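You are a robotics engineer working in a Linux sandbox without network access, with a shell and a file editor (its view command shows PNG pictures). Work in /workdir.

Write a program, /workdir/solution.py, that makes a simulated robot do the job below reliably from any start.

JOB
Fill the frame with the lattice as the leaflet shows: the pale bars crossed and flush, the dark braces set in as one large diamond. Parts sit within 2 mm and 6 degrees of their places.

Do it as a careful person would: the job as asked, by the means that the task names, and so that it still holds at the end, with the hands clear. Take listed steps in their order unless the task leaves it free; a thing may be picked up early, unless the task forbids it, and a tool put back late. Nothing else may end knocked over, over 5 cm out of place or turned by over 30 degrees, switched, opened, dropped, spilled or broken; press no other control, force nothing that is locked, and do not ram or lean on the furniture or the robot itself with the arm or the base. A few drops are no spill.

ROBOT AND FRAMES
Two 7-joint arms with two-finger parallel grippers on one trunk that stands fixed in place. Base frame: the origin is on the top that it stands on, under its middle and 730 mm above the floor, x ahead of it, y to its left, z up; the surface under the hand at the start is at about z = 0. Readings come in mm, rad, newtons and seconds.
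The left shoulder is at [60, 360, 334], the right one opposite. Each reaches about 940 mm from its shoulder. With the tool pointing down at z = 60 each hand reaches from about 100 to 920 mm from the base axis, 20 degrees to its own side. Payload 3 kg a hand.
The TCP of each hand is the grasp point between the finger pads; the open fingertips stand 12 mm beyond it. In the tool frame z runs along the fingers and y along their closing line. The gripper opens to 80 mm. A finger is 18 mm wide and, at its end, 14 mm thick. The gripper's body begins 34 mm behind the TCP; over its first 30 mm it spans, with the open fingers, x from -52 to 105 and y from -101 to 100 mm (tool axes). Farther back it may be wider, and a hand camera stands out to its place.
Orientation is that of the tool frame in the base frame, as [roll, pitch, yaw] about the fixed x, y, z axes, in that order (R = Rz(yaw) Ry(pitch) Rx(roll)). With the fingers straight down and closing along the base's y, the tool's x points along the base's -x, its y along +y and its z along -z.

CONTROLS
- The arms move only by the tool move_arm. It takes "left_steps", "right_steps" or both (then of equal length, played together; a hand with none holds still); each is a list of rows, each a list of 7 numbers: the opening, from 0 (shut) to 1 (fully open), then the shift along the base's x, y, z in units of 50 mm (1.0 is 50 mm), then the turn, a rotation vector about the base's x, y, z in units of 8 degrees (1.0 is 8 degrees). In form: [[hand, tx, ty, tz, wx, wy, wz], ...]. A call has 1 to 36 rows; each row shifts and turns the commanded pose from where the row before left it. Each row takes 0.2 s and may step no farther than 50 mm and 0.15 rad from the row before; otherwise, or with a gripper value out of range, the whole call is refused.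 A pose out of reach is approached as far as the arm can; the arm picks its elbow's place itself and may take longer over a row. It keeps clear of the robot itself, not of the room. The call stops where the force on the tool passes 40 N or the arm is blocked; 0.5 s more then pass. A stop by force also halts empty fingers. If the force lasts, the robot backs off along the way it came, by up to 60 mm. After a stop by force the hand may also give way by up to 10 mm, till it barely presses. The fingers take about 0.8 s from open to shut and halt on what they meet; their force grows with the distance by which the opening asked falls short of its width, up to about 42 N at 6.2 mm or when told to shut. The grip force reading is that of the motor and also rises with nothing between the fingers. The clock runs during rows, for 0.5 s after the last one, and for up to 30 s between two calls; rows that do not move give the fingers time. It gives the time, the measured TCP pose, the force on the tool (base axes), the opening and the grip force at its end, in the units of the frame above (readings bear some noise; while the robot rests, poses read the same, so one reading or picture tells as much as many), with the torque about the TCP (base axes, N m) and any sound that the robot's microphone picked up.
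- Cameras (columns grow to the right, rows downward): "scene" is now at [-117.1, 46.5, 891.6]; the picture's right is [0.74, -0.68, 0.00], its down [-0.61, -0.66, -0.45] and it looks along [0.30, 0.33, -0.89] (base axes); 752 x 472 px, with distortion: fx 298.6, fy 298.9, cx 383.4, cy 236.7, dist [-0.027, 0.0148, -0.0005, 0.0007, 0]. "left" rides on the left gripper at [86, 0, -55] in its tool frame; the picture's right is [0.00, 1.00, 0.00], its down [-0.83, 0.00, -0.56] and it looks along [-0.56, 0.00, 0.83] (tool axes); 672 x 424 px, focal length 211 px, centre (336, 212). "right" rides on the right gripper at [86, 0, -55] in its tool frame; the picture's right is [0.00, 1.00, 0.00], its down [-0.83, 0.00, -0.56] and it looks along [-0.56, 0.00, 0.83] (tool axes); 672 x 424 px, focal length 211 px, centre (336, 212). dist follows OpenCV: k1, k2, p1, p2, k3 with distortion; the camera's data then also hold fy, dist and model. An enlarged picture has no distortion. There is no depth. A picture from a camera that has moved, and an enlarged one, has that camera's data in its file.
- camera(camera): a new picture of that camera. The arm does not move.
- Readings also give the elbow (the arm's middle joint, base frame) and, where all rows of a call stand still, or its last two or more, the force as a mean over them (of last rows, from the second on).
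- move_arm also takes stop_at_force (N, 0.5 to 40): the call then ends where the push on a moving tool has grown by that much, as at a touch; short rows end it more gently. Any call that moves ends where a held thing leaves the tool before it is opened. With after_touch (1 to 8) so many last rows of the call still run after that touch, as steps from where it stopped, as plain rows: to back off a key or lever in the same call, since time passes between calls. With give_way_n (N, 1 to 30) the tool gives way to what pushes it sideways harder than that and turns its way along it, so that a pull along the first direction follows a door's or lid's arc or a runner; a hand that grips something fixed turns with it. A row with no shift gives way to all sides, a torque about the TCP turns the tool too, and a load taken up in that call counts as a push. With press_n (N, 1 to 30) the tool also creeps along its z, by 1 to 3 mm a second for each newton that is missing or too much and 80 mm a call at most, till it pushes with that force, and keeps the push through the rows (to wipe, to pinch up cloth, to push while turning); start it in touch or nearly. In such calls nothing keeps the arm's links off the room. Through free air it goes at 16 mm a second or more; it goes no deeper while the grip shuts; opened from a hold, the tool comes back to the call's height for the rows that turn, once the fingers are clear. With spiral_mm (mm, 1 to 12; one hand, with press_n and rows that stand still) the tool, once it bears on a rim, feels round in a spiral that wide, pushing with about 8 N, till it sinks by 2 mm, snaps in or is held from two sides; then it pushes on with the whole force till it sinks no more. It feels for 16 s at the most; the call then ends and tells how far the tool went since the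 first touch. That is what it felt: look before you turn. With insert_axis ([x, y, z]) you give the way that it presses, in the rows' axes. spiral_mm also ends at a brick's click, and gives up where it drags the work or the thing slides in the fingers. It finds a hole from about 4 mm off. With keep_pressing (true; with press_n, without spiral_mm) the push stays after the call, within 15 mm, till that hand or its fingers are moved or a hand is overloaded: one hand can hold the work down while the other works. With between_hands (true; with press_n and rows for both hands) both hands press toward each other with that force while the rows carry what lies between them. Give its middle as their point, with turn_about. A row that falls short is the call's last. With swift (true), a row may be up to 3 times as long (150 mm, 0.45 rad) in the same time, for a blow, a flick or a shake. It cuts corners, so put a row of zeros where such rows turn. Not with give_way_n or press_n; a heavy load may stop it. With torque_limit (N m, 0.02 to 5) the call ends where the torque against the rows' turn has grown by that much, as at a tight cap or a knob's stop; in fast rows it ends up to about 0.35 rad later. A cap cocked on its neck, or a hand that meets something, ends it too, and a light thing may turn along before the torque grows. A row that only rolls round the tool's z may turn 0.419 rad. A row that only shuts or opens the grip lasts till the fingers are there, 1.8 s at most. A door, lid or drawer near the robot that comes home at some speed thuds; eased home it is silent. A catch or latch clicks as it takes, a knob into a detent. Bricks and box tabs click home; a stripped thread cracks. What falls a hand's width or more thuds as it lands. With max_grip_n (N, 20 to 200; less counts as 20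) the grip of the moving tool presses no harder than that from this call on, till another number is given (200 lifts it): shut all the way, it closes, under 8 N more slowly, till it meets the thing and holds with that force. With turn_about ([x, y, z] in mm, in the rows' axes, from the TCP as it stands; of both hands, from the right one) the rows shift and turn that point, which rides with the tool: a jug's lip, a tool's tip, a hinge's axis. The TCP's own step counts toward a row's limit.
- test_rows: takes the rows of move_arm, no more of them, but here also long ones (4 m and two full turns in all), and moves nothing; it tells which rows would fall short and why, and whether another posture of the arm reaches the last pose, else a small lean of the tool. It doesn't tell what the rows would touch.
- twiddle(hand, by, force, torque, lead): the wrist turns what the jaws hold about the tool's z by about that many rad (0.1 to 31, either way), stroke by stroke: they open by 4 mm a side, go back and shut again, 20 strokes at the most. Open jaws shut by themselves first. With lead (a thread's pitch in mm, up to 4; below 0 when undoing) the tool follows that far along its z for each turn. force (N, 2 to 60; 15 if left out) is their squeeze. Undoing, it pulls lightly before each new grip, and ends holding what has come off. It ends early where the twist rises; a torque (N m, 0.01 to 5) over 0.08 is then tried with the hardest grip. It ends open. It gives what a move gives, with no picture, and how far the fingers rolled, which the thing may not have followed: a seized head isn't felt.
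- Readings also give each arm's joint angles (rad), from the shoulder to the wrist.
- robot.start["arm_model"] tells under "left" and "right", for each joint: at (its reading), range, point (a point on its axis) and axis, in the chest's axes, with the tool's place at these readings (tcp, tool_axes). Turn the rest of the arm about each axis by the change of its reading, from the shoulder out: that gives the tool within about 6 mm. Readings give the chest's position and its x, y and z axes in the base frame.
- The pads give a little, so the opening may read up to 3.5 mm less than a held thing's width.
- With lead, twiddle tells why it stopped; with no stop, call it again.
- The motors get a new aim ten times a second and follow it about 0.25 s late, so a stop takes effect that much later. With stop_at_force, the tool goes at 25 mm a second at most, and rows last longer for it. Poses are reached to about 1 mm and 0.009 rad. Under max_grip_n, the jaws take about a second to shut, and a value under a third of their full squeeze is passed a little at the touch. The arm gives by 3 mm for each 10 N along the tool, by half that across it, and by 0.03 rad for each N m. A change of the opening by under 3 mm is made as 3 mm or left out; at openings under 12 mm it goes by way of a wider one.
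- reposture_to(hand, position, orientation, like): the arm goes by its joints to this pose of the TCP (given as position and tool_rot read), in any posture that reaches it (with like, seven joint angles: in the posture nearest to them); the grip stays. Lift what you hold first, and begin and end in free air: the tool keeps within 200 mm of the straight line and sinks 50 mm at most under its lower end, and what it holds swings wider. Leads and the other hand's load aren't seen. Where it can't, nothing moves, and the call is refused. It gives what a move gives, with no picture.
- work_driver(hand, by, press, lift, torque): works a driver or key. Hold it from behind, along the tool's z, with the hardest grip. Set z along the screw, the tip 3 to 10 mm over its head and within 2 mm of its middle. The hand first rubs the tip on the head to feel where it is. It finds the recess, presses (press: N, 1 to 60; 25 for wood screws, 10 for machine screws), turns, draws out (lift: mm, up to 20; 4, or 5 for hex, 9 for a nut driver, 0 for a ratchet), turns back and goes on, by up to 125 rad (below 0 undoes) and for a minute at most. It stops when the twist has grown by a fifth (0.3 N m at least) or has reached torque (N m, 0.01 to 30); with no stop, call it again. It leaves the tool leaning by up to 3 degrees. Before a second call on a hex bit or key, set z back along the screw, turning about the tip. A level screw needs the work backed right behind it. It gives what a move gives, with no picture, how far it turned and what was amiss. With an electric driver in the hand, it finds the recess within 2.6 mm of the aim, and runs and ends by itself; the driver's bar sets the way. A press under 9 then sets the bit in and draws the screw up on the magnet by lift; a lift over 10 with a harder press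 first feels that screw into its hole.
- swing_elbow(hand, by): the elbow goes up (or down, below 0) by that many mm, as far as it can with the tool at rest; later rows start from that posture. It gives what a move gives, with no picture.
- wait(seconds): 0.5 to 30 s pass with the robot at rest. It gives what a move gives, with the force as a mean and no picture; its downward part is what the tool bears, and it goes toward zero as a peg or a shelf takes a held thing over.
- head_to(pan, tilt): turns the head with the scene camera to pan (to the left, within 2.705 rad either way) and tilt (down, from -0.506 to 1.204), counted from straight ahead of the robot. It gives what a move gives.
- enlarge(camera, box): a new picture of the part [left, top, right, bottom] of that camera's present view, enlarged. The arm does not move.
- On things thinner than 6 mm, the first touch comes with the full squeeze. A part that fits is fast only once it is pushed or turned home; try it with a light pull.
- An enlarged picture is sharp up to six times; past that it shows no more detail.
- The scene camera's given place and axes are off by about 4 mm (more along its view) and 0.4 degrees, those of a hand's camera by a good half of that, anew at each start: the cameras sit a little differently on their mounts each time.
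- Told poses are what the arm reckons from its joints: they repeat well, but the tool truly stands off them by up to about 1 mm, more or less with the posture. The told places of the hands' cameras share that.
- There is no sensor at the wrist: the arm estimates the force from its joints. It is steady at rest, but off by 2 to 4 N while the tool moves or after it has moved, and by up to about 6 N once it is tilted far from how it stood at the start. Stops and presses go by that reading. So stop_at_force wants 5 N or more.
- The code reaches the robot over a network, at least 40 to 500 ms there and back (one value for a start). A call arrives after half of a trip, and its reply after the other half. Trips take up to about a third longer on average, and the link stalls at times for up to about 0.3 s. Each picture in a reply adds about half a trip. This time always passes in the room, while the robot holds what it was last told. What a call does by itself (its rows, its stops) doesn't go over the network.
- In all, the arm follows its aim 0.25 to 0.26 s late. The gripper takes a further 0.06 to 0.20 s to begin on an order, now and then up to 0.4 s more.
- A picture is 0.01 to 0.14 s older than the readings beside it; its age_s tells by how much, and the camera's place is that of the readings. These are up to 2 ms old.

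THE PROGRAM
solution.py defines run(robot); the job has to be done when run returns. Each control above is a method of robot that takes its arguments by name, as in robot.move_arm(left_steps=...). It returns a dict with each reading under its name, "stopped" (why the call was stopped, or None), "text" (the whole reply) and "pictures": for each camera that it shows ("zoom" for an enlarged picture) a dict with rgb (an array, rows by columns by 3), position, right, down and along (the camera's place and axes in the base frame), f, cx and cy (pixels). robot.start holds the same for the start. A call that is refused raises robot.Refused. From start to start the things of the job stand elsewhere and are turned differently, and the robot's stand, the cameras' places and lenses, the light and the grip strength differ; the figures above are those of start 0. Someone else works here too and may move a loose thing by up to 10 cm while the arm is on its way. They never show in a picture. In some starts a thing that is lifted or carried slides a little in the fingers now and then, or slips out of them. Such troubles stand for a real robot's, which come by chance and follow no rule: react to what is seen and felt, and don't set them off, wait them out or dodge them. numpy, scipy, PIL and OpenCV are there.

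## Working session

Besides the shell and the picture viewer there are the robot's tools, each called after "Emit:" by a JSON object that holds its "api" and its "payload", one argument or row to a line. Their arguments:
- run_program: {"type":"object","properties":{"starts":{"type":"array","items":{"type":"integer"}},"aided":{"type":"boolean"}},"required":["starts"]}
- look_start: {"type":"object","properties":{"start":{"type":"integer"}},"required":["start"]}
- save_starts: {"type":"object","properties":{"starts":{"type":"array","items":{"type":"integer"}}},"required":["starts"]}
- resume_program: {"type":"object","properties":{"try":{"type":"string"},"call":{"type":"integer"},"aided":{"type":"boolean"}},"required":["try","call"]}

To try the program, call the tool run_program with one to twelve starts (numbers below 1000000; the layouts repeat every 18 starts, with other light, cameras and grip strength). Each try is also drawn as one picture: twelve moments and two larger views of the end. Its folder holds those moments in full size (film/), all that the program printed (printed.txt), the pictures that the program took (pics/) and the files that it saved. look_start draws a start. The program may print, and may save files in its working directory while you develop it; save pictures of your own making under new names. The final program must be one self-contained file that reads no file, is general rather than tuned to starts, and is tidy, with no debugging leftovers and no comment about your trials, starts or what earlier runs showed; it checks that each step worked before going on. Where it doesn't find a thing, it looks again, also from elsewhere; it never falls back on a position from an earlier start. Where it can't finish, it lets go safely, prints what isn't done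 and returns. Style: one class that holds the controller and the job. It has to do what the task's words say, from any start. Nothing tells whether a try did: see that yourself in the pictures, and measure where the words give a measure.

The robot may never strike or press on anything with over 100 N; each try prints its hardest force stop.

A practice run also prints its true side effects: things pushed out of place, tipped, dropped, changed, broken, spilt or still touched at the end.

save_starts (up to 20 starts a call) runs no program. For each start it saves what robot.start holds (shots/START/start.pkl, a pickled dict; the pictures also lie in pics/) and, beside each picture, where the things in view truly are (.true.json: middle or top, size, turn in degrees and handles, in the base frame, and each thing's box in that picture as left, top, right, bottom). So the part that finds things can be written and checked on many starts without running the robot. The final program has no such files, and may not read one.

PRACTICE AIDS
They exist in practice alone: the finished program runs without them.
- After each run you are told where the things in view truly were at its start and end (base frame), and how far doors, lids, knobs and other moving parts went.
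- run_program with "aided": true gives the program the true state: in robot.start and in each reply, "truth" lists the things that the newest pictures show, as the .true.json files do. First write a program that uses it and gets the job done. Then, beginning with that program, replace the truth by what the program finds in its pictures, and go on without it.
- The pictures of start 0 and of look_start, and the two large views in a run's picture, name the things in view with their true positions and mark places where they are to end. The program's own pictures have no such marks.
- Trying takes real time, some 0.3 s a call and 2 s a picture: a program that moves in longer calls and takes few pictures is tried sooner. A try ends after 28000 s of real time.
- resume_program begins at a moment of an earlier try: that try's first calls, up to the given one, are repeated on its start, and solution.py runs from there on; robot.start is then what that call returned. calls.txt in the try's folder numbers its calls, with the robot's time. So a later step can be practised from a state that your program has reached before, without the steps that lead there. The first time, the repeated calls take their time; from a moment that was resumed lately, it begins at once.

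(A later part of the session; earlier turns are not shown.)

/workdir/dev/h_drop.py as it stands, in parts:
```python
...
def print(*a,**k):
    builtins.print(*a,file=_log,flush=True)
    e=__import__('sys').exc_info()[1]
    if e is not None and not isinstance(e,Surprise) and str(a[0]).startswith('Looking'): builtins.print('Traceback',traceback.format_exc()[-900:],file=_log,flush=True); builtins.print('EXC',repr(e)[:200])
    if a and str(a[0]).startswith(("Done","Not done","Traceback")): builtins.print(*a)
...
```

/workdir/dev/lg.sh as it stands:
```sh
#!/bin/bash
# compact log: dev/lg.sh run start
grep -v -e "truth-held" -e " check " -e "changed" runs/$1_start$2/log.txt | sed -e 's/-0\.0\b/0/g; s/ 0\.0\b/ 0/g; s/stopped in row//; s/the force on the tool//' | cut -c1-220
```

View /workdir/runs/044_start171/film.png

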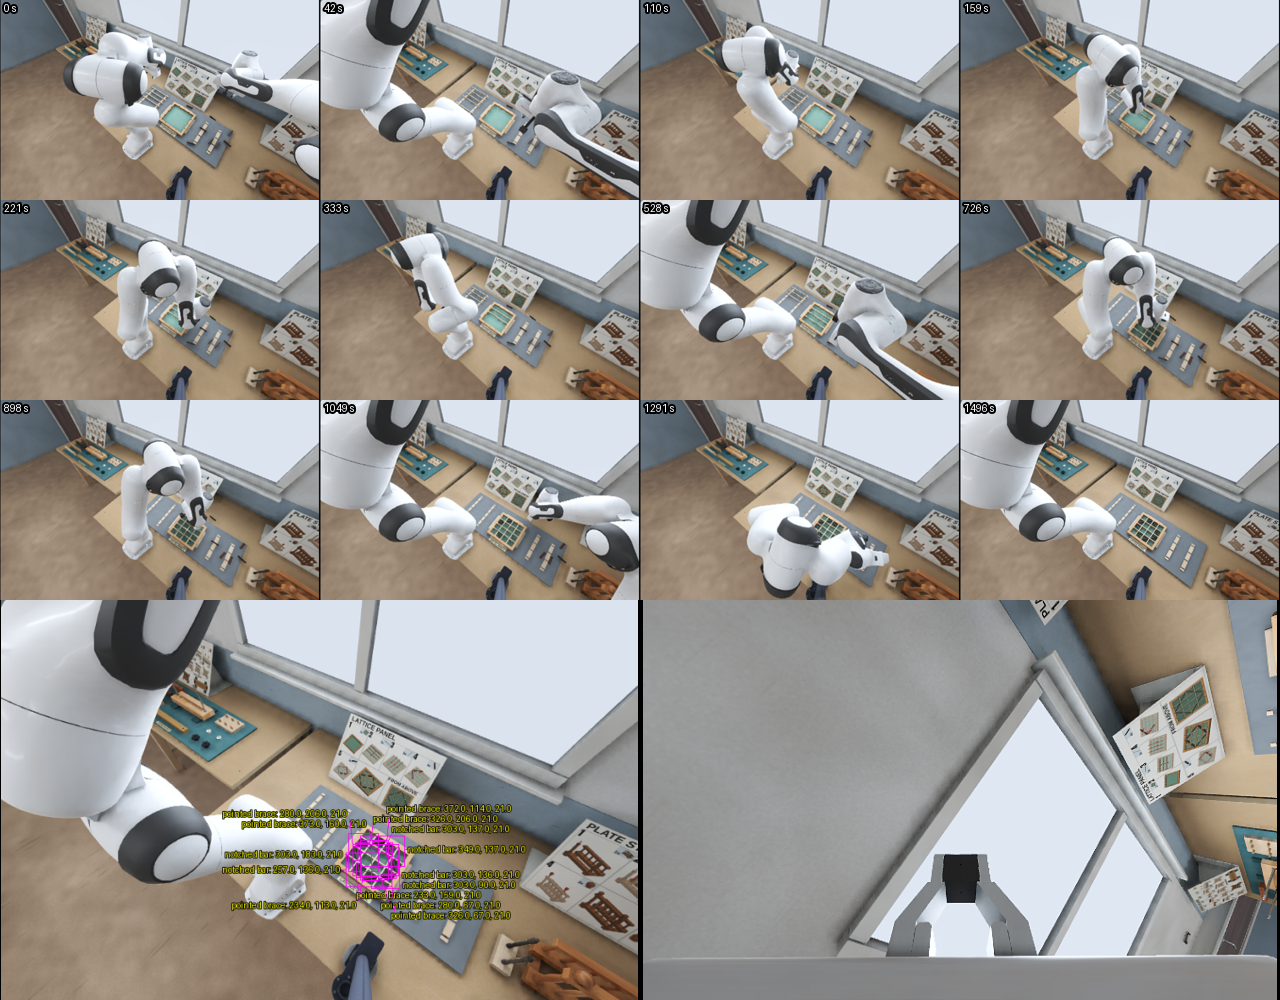

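```bash
cd /workdir; awk '{print}' runs/044_start171/calls.txt | grep -n -E " (52[0-9]|53[0-9]|54[0-9]|55[0-9])\.[0-9] ?s" | cut -c1-260 | head -40; head -3 runs/044_start171/calls.txt | cut -c1-300; ls runs/044_start171 | head -20; cat runs/044_start171/printed.txt | head
```

```text
277:277 521.1 s move_arm
278:278 522.4 s move_arm
279:279 527.8 s move_arm
280:280 530.8 s reposture_to
281:281 533.3 s reposture_to
282:282 533.5 s test_rows
283:283 536.1 s move_arm
284:284 536.3 s enlarge
285:285 537.8 s move_arm
286:286 539.6 s move_arm
287:287 541.1 s move_arm
288:288 542.7 s move_arm
289:289 542.9 s test_rows
290:290 546.0 s move_arm
291:291 547.6 s move_arm
292:292 547.8 s test_rows
293:293 551.2 s move_arm
294:294 551.4 s enlarge
295:295 551.6 s test_rows
296:296 557.5 s move_arm
297:297 557.6 s enlarge
298:298 557.8 s test_rows
299:299 559.7 s move_arm
300:300 559.8 s enlarge
1 1.7 s move_arm
2 4.6 s reposture_to
3 6.8 s move_arm
calls.txt
film
film.png
log.txt
pics
printed.txt
solution.py
v001.pkl
v002.pkl
v003.pkl
v004.pkl
v005.pkl
v006.pkl
v007.pkl
v008.pkl
v009.pkl
v010.pkl
v011.pkl
v012.pkl
v013.pkl
Done.
```

```bash
cd /workdir; cat dev/v.py
```

```text
import sys; sys.path.insert(0,'/workdir/dev')
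from lib import *
run=sys.argv[1]; ims=[]
for n in sys.argv[2:]:
    J,v,d=shot(run,int(n)); ims.append(v.rgb)
sheet(ims,2 if len(ims)>1 else 1,640)
```

```bash
cd /workdir; python3 dev/v.py 044_start171 43 46 47 48 49 50; ls runs/044_start171/film
```

```text
00_0s.png
01_42s.png
02_110s.png
03_159s.png
04_221s.png
05_333s.png
06_528s.png
07_726s.png
08_898s.png
09_1049s.png
10_1291s.png
11_1496s.png
```

View /tmp/a.png

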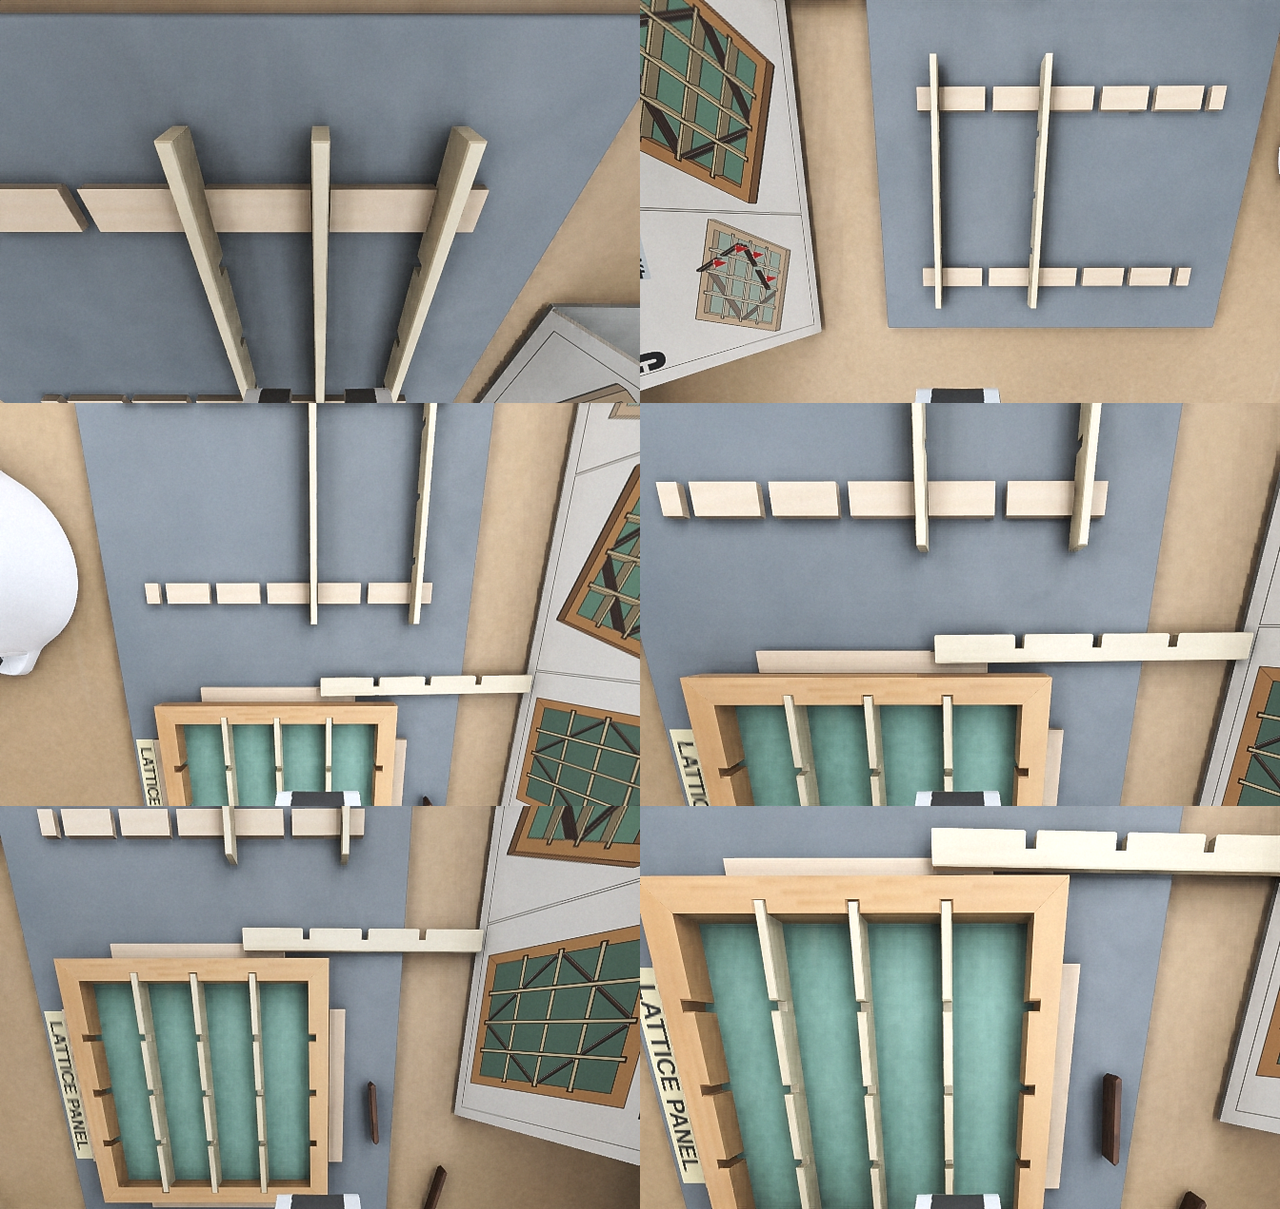

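```bash
cd /workdir; python3 - <<'E'
import glob,re
for f in sorted(glob.glob('runs/*/log.txt')):
    for l in open(f):
        m=re.search(r' frame \[(.*?)\]',l)
        if m:
            v=[float(x) for x in m.group(1).split()]
            if max(abs(v[0]),abs(v[1]))>4: print(f,l.strip())
E
grep -l -e ' lost ' runs/*/log.txt | tr '\n' ' '; cat dev/h_drop.py; cat dev/lib.py
```

```text
runs/035_start20/log.txt 144 #25 frame [7.4 2.8 4.5 1.1 -1.3 -1.2]
runs/035_start20/log.txt 579 #65 frame [-6.0 -6.9 4.4 -1.0 0.9 3.2]
runs/035_start20/log.txt 631 #73 frame [-0.0 -4.1 2.3 -1.3 -0.3 0.2]
runs/035_start20/log.txt 1311 #128 frame [6.3 -0.8 3.1 -0.1 -1.7 -0.1]
runs/035_start22/log.txt 686 #73 frame [5.5 0.8 2.7 -0.0 -1.2 0.0]
runs/035_start22/log.txt 1187 #114 frame [-12.6 0.2 4.4 0.3 0.8 -1.7]
runs/035_start22/log.txt 1583 #168 frame [-13.1 -3.4 4.9 -1.4 1.1 -3.2]
runs/035_start24/log.txt 176 #25 frame [-7.6 -6.0 4.5 -1.1 1.3 1.3]
runs/035_start24/log.txt 242 #33 frame [-8.0 -4.4 4.4 -1.3 1.2 0.6]
runs/035_start24/log.txt 562 #53 frame [13.9 6.2 4.5 1.0 -1.2 1.9]
runs/035_start24/log.txt 1034 #88 frame [-0.2 9.1 1.9 -1.6 -0.1 0.8]
runs/035_start24/log.txt 1097 #96 frame [-0.0 6.2 2.1 -1.4 -0.1 0.4]
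runs/035_start24/log.txt 1161 #104 frame [-0.1 4.6 1.4 -1.7 -0.1 0.3]
runs/035_start24/log.txt 1259 #112 frame [0.1 5.0 1.7 -1.4 -0.2 -0.1]
runs/035_start24/log.txt 1405 #120 frame [-0.4 5.9 1.7 -1.2 -0.1 -0.1]
runs/035_start29/log.txt 181 #25 frame [-1.7 -11.2 4.4 -1.2 1.0 2.0]
runs/035_start29/log.txt 256 #33 frame [1.3 -4.5 2.4 -1.3 -0.3 0.1]
runs/035_start29/log.txt 821 #73 frame [7.8 -3.7 4.4 -0.6 -1.1 -2.9]
runs/035_start29/log.txt 1858 #147 frame [-10.5 9.4 4.9 1.1 0.7 0.0]
runs/035_start31/log.txt 189 #25 frame [4.8 1.0 3.1 0.0 -1.5 -0.3]
runs/035_start31/log.txt 1150 #100 frame [4.3 13.1 5.0 1.2 -1.4 -2.6]
runs/035_start31/log.txt 1216 #108 frame [2.3 11.4 4.9 0.7 -0.8 -3.0]
runs/035_start31/log.txt 1283 #116 frame [2.6 12.0 4.5 1.4 -1.1 -2.5]
runs/035_start31/log.txt 1348 #124 frame [-0.9 6.6 5.3 -0.0 -0.0 -2.5]
runs/035_start31/log.txt 1414 #132 frame [-0.6 6.7 5.4 0.1 -0.0 -2.4]
runs/035_start31/log.txt 1480 #140 frame [-1.1 6.0 5.5 -0.1 -0.0 -2.6]
runs/035_start31/log.txt 1545 #148 frame [-1.5 4.9 4.5 1.2 1.2 -1.4]
runs/035_start31/log.txt 1675 #164 frame [-1.5 4.3 4.5 1.1 1.1 -1.2]
runs/035_start35/log.txt 155 #25 frame [14.6 -14.1 3.9 -1.1 -0.5 -3.8]
runs/035_start35/log.txt 205 #33 frame [7.3 -6.6 4.4 -1.3 -1.2 -1.7]
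runs/035_start35/log.txt 258 #41 frame [7.1 -6.4 3.8 -1.1 -0.4 -1.9]
runs/035_start35/log.txt 313 #49 frame [5.2 -4.1 4.3 -1.1 -0.8 -1.2]
runs/035_start35/log.txt 367 #57 frame [4.6 -1.0 2.7 -0.0 -1.2 -1.2]
runs/035_start35/log.txt 846 #95 frame [0.1 -5.6 2.6 -1.3 -0.2 -1.2]
runs/035_start35/log.txt 1487 #139 frame [7.1 5.1 4.9 1.1 -1.3 0.3]
runs/038_start22/log.txt 155 #25 frame [4.5 0.3 2.8 0.1 -1.2 -0.6]
runs/038_start22/log.txt 268 #41 frame [2.8 4.1 4.3 1.1 -0.8 -1.4]
runs/038_start22/log.txt 463 #59 frame [21.7 25.0 4.9 -0.2 0.4 1.3]
runs/038_start22/log.txt 513 #67 frame [9.8 12.6 4.6 1.0 -1.0 5.2]
runs/038_start22/log.txt 697 #85 frame [-1.1 -4.3 3.0 -1.4 -0.5 0.1]
runs/038_start22/log.txt 1099 #129 frame [20.4 23.4 5.0 -0.2 0.1 1.8]
runs/038_start22/log.txt 1150 #137 frame [13.0 11.8 5.3 1.2 -1.3 -3.9]
runs/038_start22/log.txt 1200 #145 frame [8.6 0.5 3.1 -0.0 -1.4 0.5]
runs/038_start29/log.txt 184 #25 frame [9.1 0.7 4.2 1.1 -1.3 -1.6]
runs/038_start29/log.txt 409 #49 frame [-11.8 -0.0 4.7 -0.1 -0.3 3.0]
runs/038_start29/log.txt 466 #57 frame [-10.6 0.2 5.0 0.0 -0.2 2.5]
runs/038_start29/log.txt 524 #65 frame [-7.8 -1.0 3.1 0.2 0.7 1.4]
runs/038_start29/log.txt 764 #83 frame [-33.9 13.9 4.7 -0.0 -0.3 2.2]
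runs/038_start29/log.txt 823 #91 frame [-13.0 7.7 4.5 1.1 1.0 -4.5]
runs/038_start29/log.txt 1117 #117 frame [12.2 -4.0 4.9 -0.1 -0.4 -3.9]
runs/038_start29/log.txt 1178 #125 frame [1.3 6.2 4.3 0.8 -1.2 -2.2]
runs/038_start29/log.txt 1639 #168 frame [10.2 -2.4 4.2 -1.2 -1.3 2.3]
runs/038_start29/log.txt 1917 #194 frame [-37.0 -26.6 4.8 0.1 -0.5 1.8]
runs/038_start29/log.txt 1975 #202 frame [-20.4 -17.5 5.5 -0.9 0.9 8.7]
runs/038_start29/log.txt 2037 #210 frame [0.5 -4.1 2.5 -1.3 -0.1 0.3]
runs/038_start31/log.txt 389 #43 frame [22.9 -10.7 4.5 -1.2 -0.9 -1.1]
runs/038_start31/log.txt 448 #51 frame [5.4 -3.1 4.6 -1.2 -1.1 1.5]
runs/038_start31/log.txt 763 #78 frame [10.0 2.7 4.2 0.8 -1.4 1.7]
runs/038_start31/log.txt 830 #86 frame [9.2 2.1 4.4 0.4 -1.1 1.8]
runs/038_start31/log.txt 1173 #113 frame [1.9 10.4 4.7 0.8 -0.9 -2.5]
runs/038_start31/log.txt 1467 #139 frame [29.1 12.4 5.5 -0.1 -0.2 3.2]
runs/038_start31/log.txt 1526 #147 frame [5.7 7.4 4.6 0.9 -1.4 -4.0]
runs/044_start171/log.txt 587 #53 frame [-41.9 -114.0 -0.2 0.1 -0.1 0.1]
runs/022_start0/log.txt runs/022_start1/log.txt runs/022_start9/log.txt runs/023_start1/log.txt runs/023_start16/log.txt runs/023_start9/log.txt runs/024_start1/log.txt runs/024_start7/log.txt runs/024_start9/log.txt runs/025_start103/log.txt runs/025_start105/log.txt runs/025_start108/log.txt runs/025_start110/log.txt runs/027_start20/log.txt runs/027_start22/log.txt runs/027_start24/log.txt runs/027_start26/log.txt runs/027_start29/log.txt runs/027_start31/log.txt runs/027_start34/log.txt runs/027_start35/log.txt runs/035_start20/log.txt runs/035_start22/log.txt runs/035_start29/log.txt runs/035_start31/log.txt runs/036_start31/log.txt runs/037_start31/log.txt runs/039_start119/log.txt runs/039_start121/log.txt runs/044_start171/log.txt 
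import pickle, builtins, traceback, time as _time
np.set_printoptions(suppress=True,precision=1,linewidth=200)
_log=open("log.txt","w")
def print(*a,**k):
    builtins.print(*a,file=_log,flush=True)
    e=__import__('sys').exc_info()[1]
    if e is not None and not isinstance(e,Surprise) and str(a[0]).startswith('Looking'): builtins.print('Traceback',traceback.format_exc()[-900:],file=_log,flush=True); builtins.print('EXC',repr(e)[:200])
    if a and str(a[0]).startswith(("Done","Not done","Traceback")): builtins.print(*a)
class Dev(LatticeJob):
    n=0; truth=[]
    def note(self,*v):
        if v[0] in LENGTH or v[0]=='check' and not v[2]: return
        def f(x):
            if isinstance(x,(float,np.floating)): return '%.2f'%x
            if isinstance(x,(tuple,list)): return '('+' '.join(f(y) for y in x)+')'
            if isinstance(x,np.ndarray): return '['+' '.join('%.1f'%y for y in x.ravel())+']'
            return str(x)
        print('%4.0f #%d'%(self.state['time'],self.n),*[f(x) for x in v])
    def photo(self,hand,box=None):
        r=self.robot.camera(camera=hand) if box is None else self.robot.enlarge(camera=hand,box=box)
        p=list(r['pictures'].values())[0]; self.n+=1; self.truth=r.get('truth') or []
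        ok,jpg=cv2.imencode('.png',p['rgb'])
        pickle.dump(dict(hand=hand,pic={**p,'rgb':None},png=jpg,truth=r.get('truth'),tool=self.tool(hand),
             job={k:getattr(self,k) for k in ('frame','parts','leaflet_foot','mount','tint','held','places')}),open('v%03d.pkl'%self.n,'wb'))
        return self.as_view(hand,p,self.tool(hand))
    def near(self,P):
        T=[t for t in self.truth if t['name'] in('notched bar','pointed brace')]
        if T:
            t=min(T,key=lambda t:length(t['centre']-P)); return (np.array(t['centre'])-P,t['yaw'],t['tilt'])
    def measure(self,hand,t):
        r=super().measure(hand,t)
        if self.truth: self.note('   truth-held',self.near((self.tool(hand)@self.held[hand].seat)[:3,3]))
        return r
    def survey(self):
        super().survey(); self.note('survey',[sum(p.kind==k for p in self.parts) for k in LENGTH],unscrew(self.frame))
    def travel(self,hand,goal,*a,**k):
        r=super().travel(hand,goal,*a,**k)
        if not r: self.note('REFUSED',hand,unscrew(goal))
        return r
    def move(self,hand,poses,*a,**k):
        r=super().move(hand,poses,*a,**k)
        if not r: self.note('   stop',hand,str(self.state['stopped']).replace('the force on the tool','F').replace('stopped in ','')[:150 if 'force on' not in str(self.state['stopped']) else 34],self.tool(hand)[:3,3]-poses[-1][:3,3],self.state[hand+'_force'])
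        return r
    def set_down(self,hand,places):
        super().set_down(hand,places); self.note('set_down',hand,self.parts[-1].pose[:3,3])
    def hand_over(self,giver,place):
        r=super().hand_over(giver,place); self.note('hand_over',giver,r); return r
def run(robot):
    try: Dev(robot).run()
    except Exception: print(traceback.format_exc())

class Drop(Dev):
    left=4; rng=None; carrying=False
    def travel(self,*a,**k):
        self.carrying=True
        try: return super().travel(*a,**k)
        finally: self.carrying=False
    def move(self,hand,poses,*a,**k):
        if self.held[hand] and self.carrying and self.left and len(poses)>3:
            if self.rng is None: self.rng=np.random.default_rng(int(abs(self.frame[0,3]*1e5)))
            if self.rng.random()<0.25:
                low=[i for i,p in enumerate(poses) if p[2,3]<170 and i>0]
                if low:
                    i=low[int(self.rng.integers(len(low)))] if self.rng.random()<.6 else low[-1-int(self.rng.integers(min(3,len(low))))]
                    super().move(hand,poses[:i+1]); self.left-=1
                    self.note('DROP',self.held[hand].kind,(inverse(self.frame)@self.tool(hand)@self.held[hand].seat)[:3,3])
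                    self.set_gap(hand,self.held[hand].width+15); self.set_gap(hand,0.0); self.check_hold(hand)
        return super().move(hand,poses,*a,**k)
    def survey(self):
        self.seen={}
        super().survey()
        for t in self.seen.values():
            c=np.array(t['centre']); kind='bar' if 'bar' in t['name'] else 'brace'
            known=[p.pose for p in self.parts if p.kind==kind]+[self.frame@p.pose for p in self.places if p.done and p.kind==kind]
            d=min([length(p[:3,3]-c) for p in known],default=999)
            if d>3.5: self.note('  MISSED',kind,(inverse(self.frame)@np.r_[c,1])[:3],t['yaw'],t['tilt'],d)
    def photo(self,*a,**k):
        r=super().photo(*a,**k)
        if hasattr(self,'seen'): self.seen.update({(t['name'],tuple(np.round(np.array(t['centre'])/2))):t for t in self.truth if t['name'] in('notched bar','pointed brace')})
        return r
def run(robot):
    try: Drop(robot).run()
    except Exception: print(traceback.format_exc())
import sys,pickle,time,numpy as np,json,glob,re,importlib
sys.path.insert(0,'/workdir')
np.set_printoptions(suppress=True,precision=2,linewidth=170)
from main import *
from PIL import Image, ImageDraw
def sheet(ims,cols,w=None,name='/tmp/a.png'):
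    ims=[Image.fromarray(np.uint8(np.clip(i,0,255))).convert('RGB') for i in ims]
    if w: ims=[i.resize((w,int(i.height*w/i.width)),Image.LANCZOS) for i in ims]
    W=max(i.width for i in ims); H=max(i.height for i in ims)
    im=Image.new('RGB',(cols*W,-(-len(ims)//cols)*H))
    for k,i in enumerate(ims): im.paste(i,((k%cols)*W,(k//cols)*H))
    im.save(name)
def load(s,run=None):
    run=run or ('015' if s in (0,1,2,5,7,11,14,15,16) else '017')
    st=pickle.load(open(f'/workdir/shots/{s%18}/start.pkl','rb'))
    J=LatticeJob(SimpleNamespace(start=st))
    D=pickle.load(open(f'/workdir/runs/{run}_start{s}/data.pkl','rb'))
    for d in D: d['view']=J.as_view(d['hand'],d['pic'],d['tool'])
    T={(t['name'],tuple(t['centre'])):t for d in D for t in (d['truth'] or [])}
    return J,D,list(T.values())
def calibrated(s,run=None):
    J,D,T=load(s,run)
    J.frame=J.spot_frame(D[0]['view'])
    for h in HANDS: J.fit_mount([d['view'] for d in D if d['tag']=='cal' and d['hand']==h])
    return J,D,T
def hullmask(J,v,pose,half,shrink=0):
    P=J.project(v,carry(pose,grid(*[(-a,a) for a in half])))
    m=np.zeros(v.rgb.shape[:2],np.uint8)
    cv2.fillConvexPoly(m,np.int32(cv2.convexHull(np.float32(P))*16),1,shift=4)
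    if shrink>0: m=cv2.erode(m,np.ones((2*shrink+1,)*2,np.uint8))
    if shrink<0: m=cv2.dilate(m,np.ones((-2*shrink+1,)*2,np.uint8))
    return m>0
def draw(J,v,parts,rgb=None):
    im=np.uint8((v.rgb if rgb is None else rgb).clip(0,255)).copy()
    for kind,pose in parts:
        try: P=J.project(v,carry(pose,J.outline(v,kind,pose,kind=='brace')[0]))
        except Exception: continue
        for u,w in P.round().astype(int):
            if 0<=u<im.shape[1] and 0<=w<im.shape[0]: im[w,u]=(255,0,0) if kind=='bar' else (0,255,0)
    return im
def desc(p):
    return np.r_[p[:3,3],heading(p[:2,0]),math.degrees(math.asin(p[2,0])),math.degrees(math.atan2(p[2,1],p[2,2]))].round(1)
def shot(run,n):
    d=pickle.load(open((glob.glob(f'/workdir/runs/{run}/v{n:03d}.pkl')+glob.glob(f'/workdir/runs/{run}*/v{n:03d}.pkl'))[0],'rb')); d['pic']['rgb']=cv2.imdecode(d['png'],1)
    global _J
    if '_J' not in globals(): _J=LatticeJob(SimpleNamespace(start=pickle.load(open('/workdir/shots/0/start.pkl','rb'))))
    J=_J; J.__dict__.update(d['job'])
    if J.leaflet_foot is not None: J.draw_ground()
    v=J.as_view(d['hand'],d['pic'],d['tool']); J.photo=lambda *a,**k:v
    return J,v,d
def dots(im,P,c):
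    for u,w in np.round(P).astype(int):
        if 0<=u<im.shape[1] and 0<=w<im.shape[0]: im[w,u]=c
    return im
```

```bash
cd /workdir; cat > solution.py <<'E'
def run(robot):
    print(robot.start.get("text"))
    r=robot.camera(camera="scene")
    for t in r.get("truth") or []:
        if 'brace' not in t['name']: print(t['name'],t['centre'],t.get('yaw'),t.get('tilt'))
    r=robot.camera(camera="left")
    for t in r.get("truth") or []:
        if 'brace' not in t['name']: print('L',t['name'],t['centre'],t.get('yaw'),t.get('tilt'))
E
```

```text
(no output)
```

Emit:
{"api": "resume_program", "payload": {
  "try": "044_start171",
  "call": 288,
  "aided": true
}}

```text
start 171: the program ran to its end; ended at 543 s after 2 calls; force stops 0; side effects: lattice bar4 is still touched; picture: runs/045_start171/film.png
truly, at the start (base frame, mm): notched bar middle [250.0, 520.0, 19.0], turned -90.0 degrees; notched bar middle [334.0, 520.0, 19.0], turned -90.0 degrees; notched bar middle [376.0, 520.0, 19.0], turned -90.0 degrees; notched bar middle [418.0, 520.0, 19.0], turned -90.0 degrees; notched bar middle [460.0, 520.0, 19.0], turned -90.0 degrees; pointed brace middle [237.0, 64.0, 19.0], turned -70.0 degrees; pointed brace middle [490.0, 229.0, 19.0], turned 96.0 degrees; pointed brace middle [381.0, 45.0, 19.0], turned -90.0 degrees; pointed brace middle [518.0, 29.0, 8.0], turned 79.0 degrees; pointed brace middle [390.0, -138.0, 19.0], turned 77.0 degrees; pointed brace middle [479.0, -125.0, 19.0], turned 168.0 degrees; pointed brace middle [337.0, -39.0, 19.0], turned -14.0 degrees; pointed brace middle [339.0, -88.0, 19.0], turned -9.0 degrees; lattice panel leaflet middle [628.0, 320.0, 133.0], turned -91.0 degrees; lattice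 frame middle [343.0, 250.0, 20.0], turned -90.0 degrees; lattice panel parts board middle [355.0, 250.0, 8.0], turned -90.0 degrees
truly, at the end (base frame, mm): notched bar middle [343.0, 249.0, 22.0], turned -90.0 degrees; notched bar middle [296.0, 250.0, 22.0], turned 90.0 degrees; notched bar middle [389.0, 249.0, 22.0], turned -90.0 degrees; notched bar middle [376.0, 520.0, 19.0], turned -90.0 degrees; notched bar middle [418.0, 523.0, 49.0], turned -90.0 degrees; notched bar middle [460.0, 520.0, 19.0], turned -90.0 degrees; pointed brace middle [237.0, 64.0, 19.0], turned -70.0 degrees; pointed brace middle [490.0, 229.0, 19.0], turned 96.0 degrees; pointed brace middle [381.0, 45.0, 19.0], turned -90.0 degrees; pointed brace middle [518.0, 29.0, 8.0], turned 79.0 degrees; pointed brace middle [390.0, -138.0, 19.0], turned 77.0 degrees; pointed brace middle [479.0, -125.0, 19.0], turned 168.0 degrees; pointed brace middle [337.0, -39.0, 19.0], turned -14.0 degrees; pointed brace middle [339.0, -88.0, 19.0], turned -9.0 degrees; lattice panel leaflet middle [628.0, 320.0, 133.0], turned -91.0 degrees; lattice frame middle [343.0, 250.0, 20.0], turned -90.0 degrees
time: 542.7
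left_position: [417.8, 545.3, 73.7]
left_tool_rot: [-3.142, 0.175, 1.569]
left_force: [-2.3, -0.4, 0.6]
left_moment: [0.19, -0.33, 0.01]
left_finger_gap: 3.8
left_grip_force: 27.2
left_joint angles: [-0.398, 0.19, -0.077, 2.635, 0.417, 0.429, -2.436]
left_elbow: [187.1, 421.0, 628.9]
right_position: [328.4, -359.2, 888.9]
right_tool_rot: [-2.37, 0.607, -2.101]
right_force: [1.8, 1.0, -0.8]
right_moment: [-0.18, 0.28, -0.18]
right_finger_gap: 0.0
right_grip_force: 18.9
right_joint angles: [0.016, -0.801, -0.002, 1.602, -0.012, 1.398, -0.777]
right_elbow: [-109.1, -363.0, 613.0]
left joints allow a turn about the tool's z of: [2.269, -4.887]
chest position: [0.0, 0.0, 334.0]
chest axes: [[1.0, 0.0, 0.0], [0.0, 1.0, 0.0], [0.0, 0.0, 1.0]]
head pan, tilt: [0.668, 0.939]
stops so far: 2
notched bar [343.0, 249.0, 22.0] -90.0 0
notched bar [296.0, 250.0, 22.0] 90.0 0
notched bar [389.0, 249.0, 22.0] -90.0 0
notched bar [376.0, 520.0, 19.0] -90.0 180
notched bar [418.0, 523.0, 49.0] -90.0 165
notched bar [460.0, 520.0, 19.0] -90.0 180
lattice panel leaflet [628.0, 320.0, 133.0] -91.0 0
lattice frame [343.0, 250.0, 20.0] -90.0 0
L notched bar [343.0, 249.0, 22.0] -90.0 0
L notched bar [296.0, 250.0, 22.0] 90.0 0
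L notched bar [389.0, 249.0, 22.0] -90.0 0
L notched bar [376.0, 520.0, 19.0] -90.0 180
L notched bar [418.0, 523.0, 49.0] -90.0 165
L notched bar [460.0, 520.0, 19.0] -90.0 180
L lattice panel leaflet [628.0, 320.0, 133.0] -91.0 0
L lattice frame [343.0, 250.0, 20.0] -90.0 0
```

```bash
cd /workdir; grep -h -c . /dev/null; grep -e 'near the robot' runs/0{25,39,4*}_*/log.txt | cut -c1-220; grep REFUSED runs/0{25,39,4*}_*/log.txt | cut -c1-150; for s in 121 175 193 153 189; do echo == $s; dev/lg.sh 044 $s | grep -e shove -e rub -e Looking -e 'plan None' | cut -c1-160; done
```

```text
0
runs/042_start117/log.txt: 259 #21    stop left row 9 (left hand): the arm was blocked (arm near the robot's body); the commanded pose is now the measured one [61.2 -29.1 1.6] (-0.10 1.80 0.30)
runs/044_start153/log.txt: 366 #30    stop left row 8 (left hand): the arm was blocked (arm near the robot's body); the commanded pose is now the measured one [90.1 -48.4 1.8] (-0.50 0.50 -2.60)
runs/044_start171/log.txt: 255 #21    stop left row 8 (left hand): the arm was blocked (arm near the robot's body); the commanded pose is now the measured one [84.5 -44.8 1.3] (-3.00 1.70 0.10)
runs/044_start171/log.txt: 337 #29    stop left row 2 (left hand): the arm was blocked (arm near the robot's body); the commanded pose is now the measured one [-251.6 11.9 -170.1] (-1.10 0.60 -0.20)
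runs/044_start189/log.txt: 245 #21    stop left row 8 (left hand): the arm was blocked (arm near the robot's body); the commanded pose is now the measured one [92.1 -51.3 2.3] (-0.90 0.20 0.60)
runs/025_start104/log.txt: 651 #37 REFUSED left [249.0 -385.3 77.0 168.8 -62.6 0.0]
runs/025_start109/log.txt: 293 #23 REFUSED left [117.9 23.9 63.5 -117.6 -117.6 -18.6]
runs/025_start109/log.txt: 293 #23 REFUSED left [92.9 -1.1 63.5 -117.6 -117.6 -18.6]
runs/039_start112/log.txt: 950 #45 REFUSED left [212.4 -370.2 78.4 -175.6 27.7 15.4]
runs/039_start119/log.txt: 349 #33 REFUSED right [388.1 -190.7 117.5 -35.7 150.0 86.6]
runs/039_start119/log.txt: 378 #33 REFUSED right [141.9 -1.0 60.5 113.4 113.4 -25.3]
runs/039_start119/log.txt: 378 #33 REFUSED right [142.0 -51.0 60.5 113.4 113.4 -25.3]
runs/042_start117/log.txt: 326 #29 REFUSED left [184.5 569.6 63.4 -37.5 166.0 3.3]
runs/042_start117/log.txt: 329 #29 REFUSED left [184.5 569.6 63.4 -37.5 166.0 3.3]
runs/042_start117/log.txt: 332 #29 REFUSED left [183.5 571.1 63.4 -58.9 160.0 5.2]
runs/042_start117/log.txt: 334 #29 REFUSED left [183.5 571.1 63.4 -58.9 160.0 5.2]
runs/042_start117/log.txt: 494 #47 REFUSED left [186.0 579.1 63.2 -127.3 -117.0 -11.2]
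runs/042_start139/log.txt: 844 #39 REFUSED right [273.2 421.8 68.2 -158.3 -65.6 -25.1]
runs/042_start157/log.txt: 822 #39 REFUSED right [274.2 422.2 68.2 -158.2 -65.7 -25.1]
runs/044_start153/log.txt: 428 #38 REFUSED left [180.8 569.1 63.4 -58.9 160.0 5.2]
runs/044_start153/log.txt: 430 #38 REFUSED left [180.8 569.1 63.4 -58.9 160.0 5.2]
runs/044_start153/log.txt: 433 #38 REFUSED left [180.8 569.1 63.4 -58.9 160.0 5.2]
runs/044_start153/log.txt: 435 #38 REFUSED left [180.8 569.1 63.4 -58.9 160.0 5.2]
runs/044_start171/log.txt: 320 #29 REFUSED left [182.2 568.1 63.4 -37.4 166.1 3.3]
runs/044_start175/log.txt:1165 #46 REFUSED left [289.4 706.9 205.0 -117.0 -117.0 -19.6]
runs/044_start193/log.txt: 901 #39 REFUSED right [273.1 422.2 68.2 -158.2 -65.7 -25.1]
== 121
 969 #45 plan None
1009 #45 shove [479.3 416.1 15.5] [0.2 -230.0 0] [0.0 0.9 0.6]
1052 #55 plan None
1083 #55 shove [475.8 195.4 14.7] [23.5 -117.7 0] [1.5 1.8 0.5]
== 175
1116 #46 plan None
1159 #46 shove [484.0 416.0 15.5] [0.4 -230.0 0] [-0.3 0.4 1.0]
== 193
1091 #45 plan None
1133 #45 shove [479.3 418.3 15.5] [0.4 -230.0 0] [0.2 0.2 0.4]
1185 #55 plan None
1210 #55 shove [473.2 196.8 15.5] [23.6 -117.7 0] [0.4 -2.2 0.9]
== 153
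Looking again: a bar has slid in the fingers, or the top of the frame is not there.
 352 #30 plan None
Looking again: the left arm was held up on its way.
 399 #38 plan None
Looking again: no bar is within reach.
 470 #46 plan None
 511 #46 rub 0.10 [26.6 -11.3 0] (-0.60 -0.50 -0.40)
 553 #55 plan None
 595 #55 rub -0.32 [1.0 -0.9 -0.3] (2.10 -4.20 10.60)
== 189
 232 #21 plan None
Looking again: the left arm was held up on its way.
 278 #29 plan None
 317 #29 rub 0.06 [1.6 -0.5 0.2] (4.40 -2.10 11.50)
```

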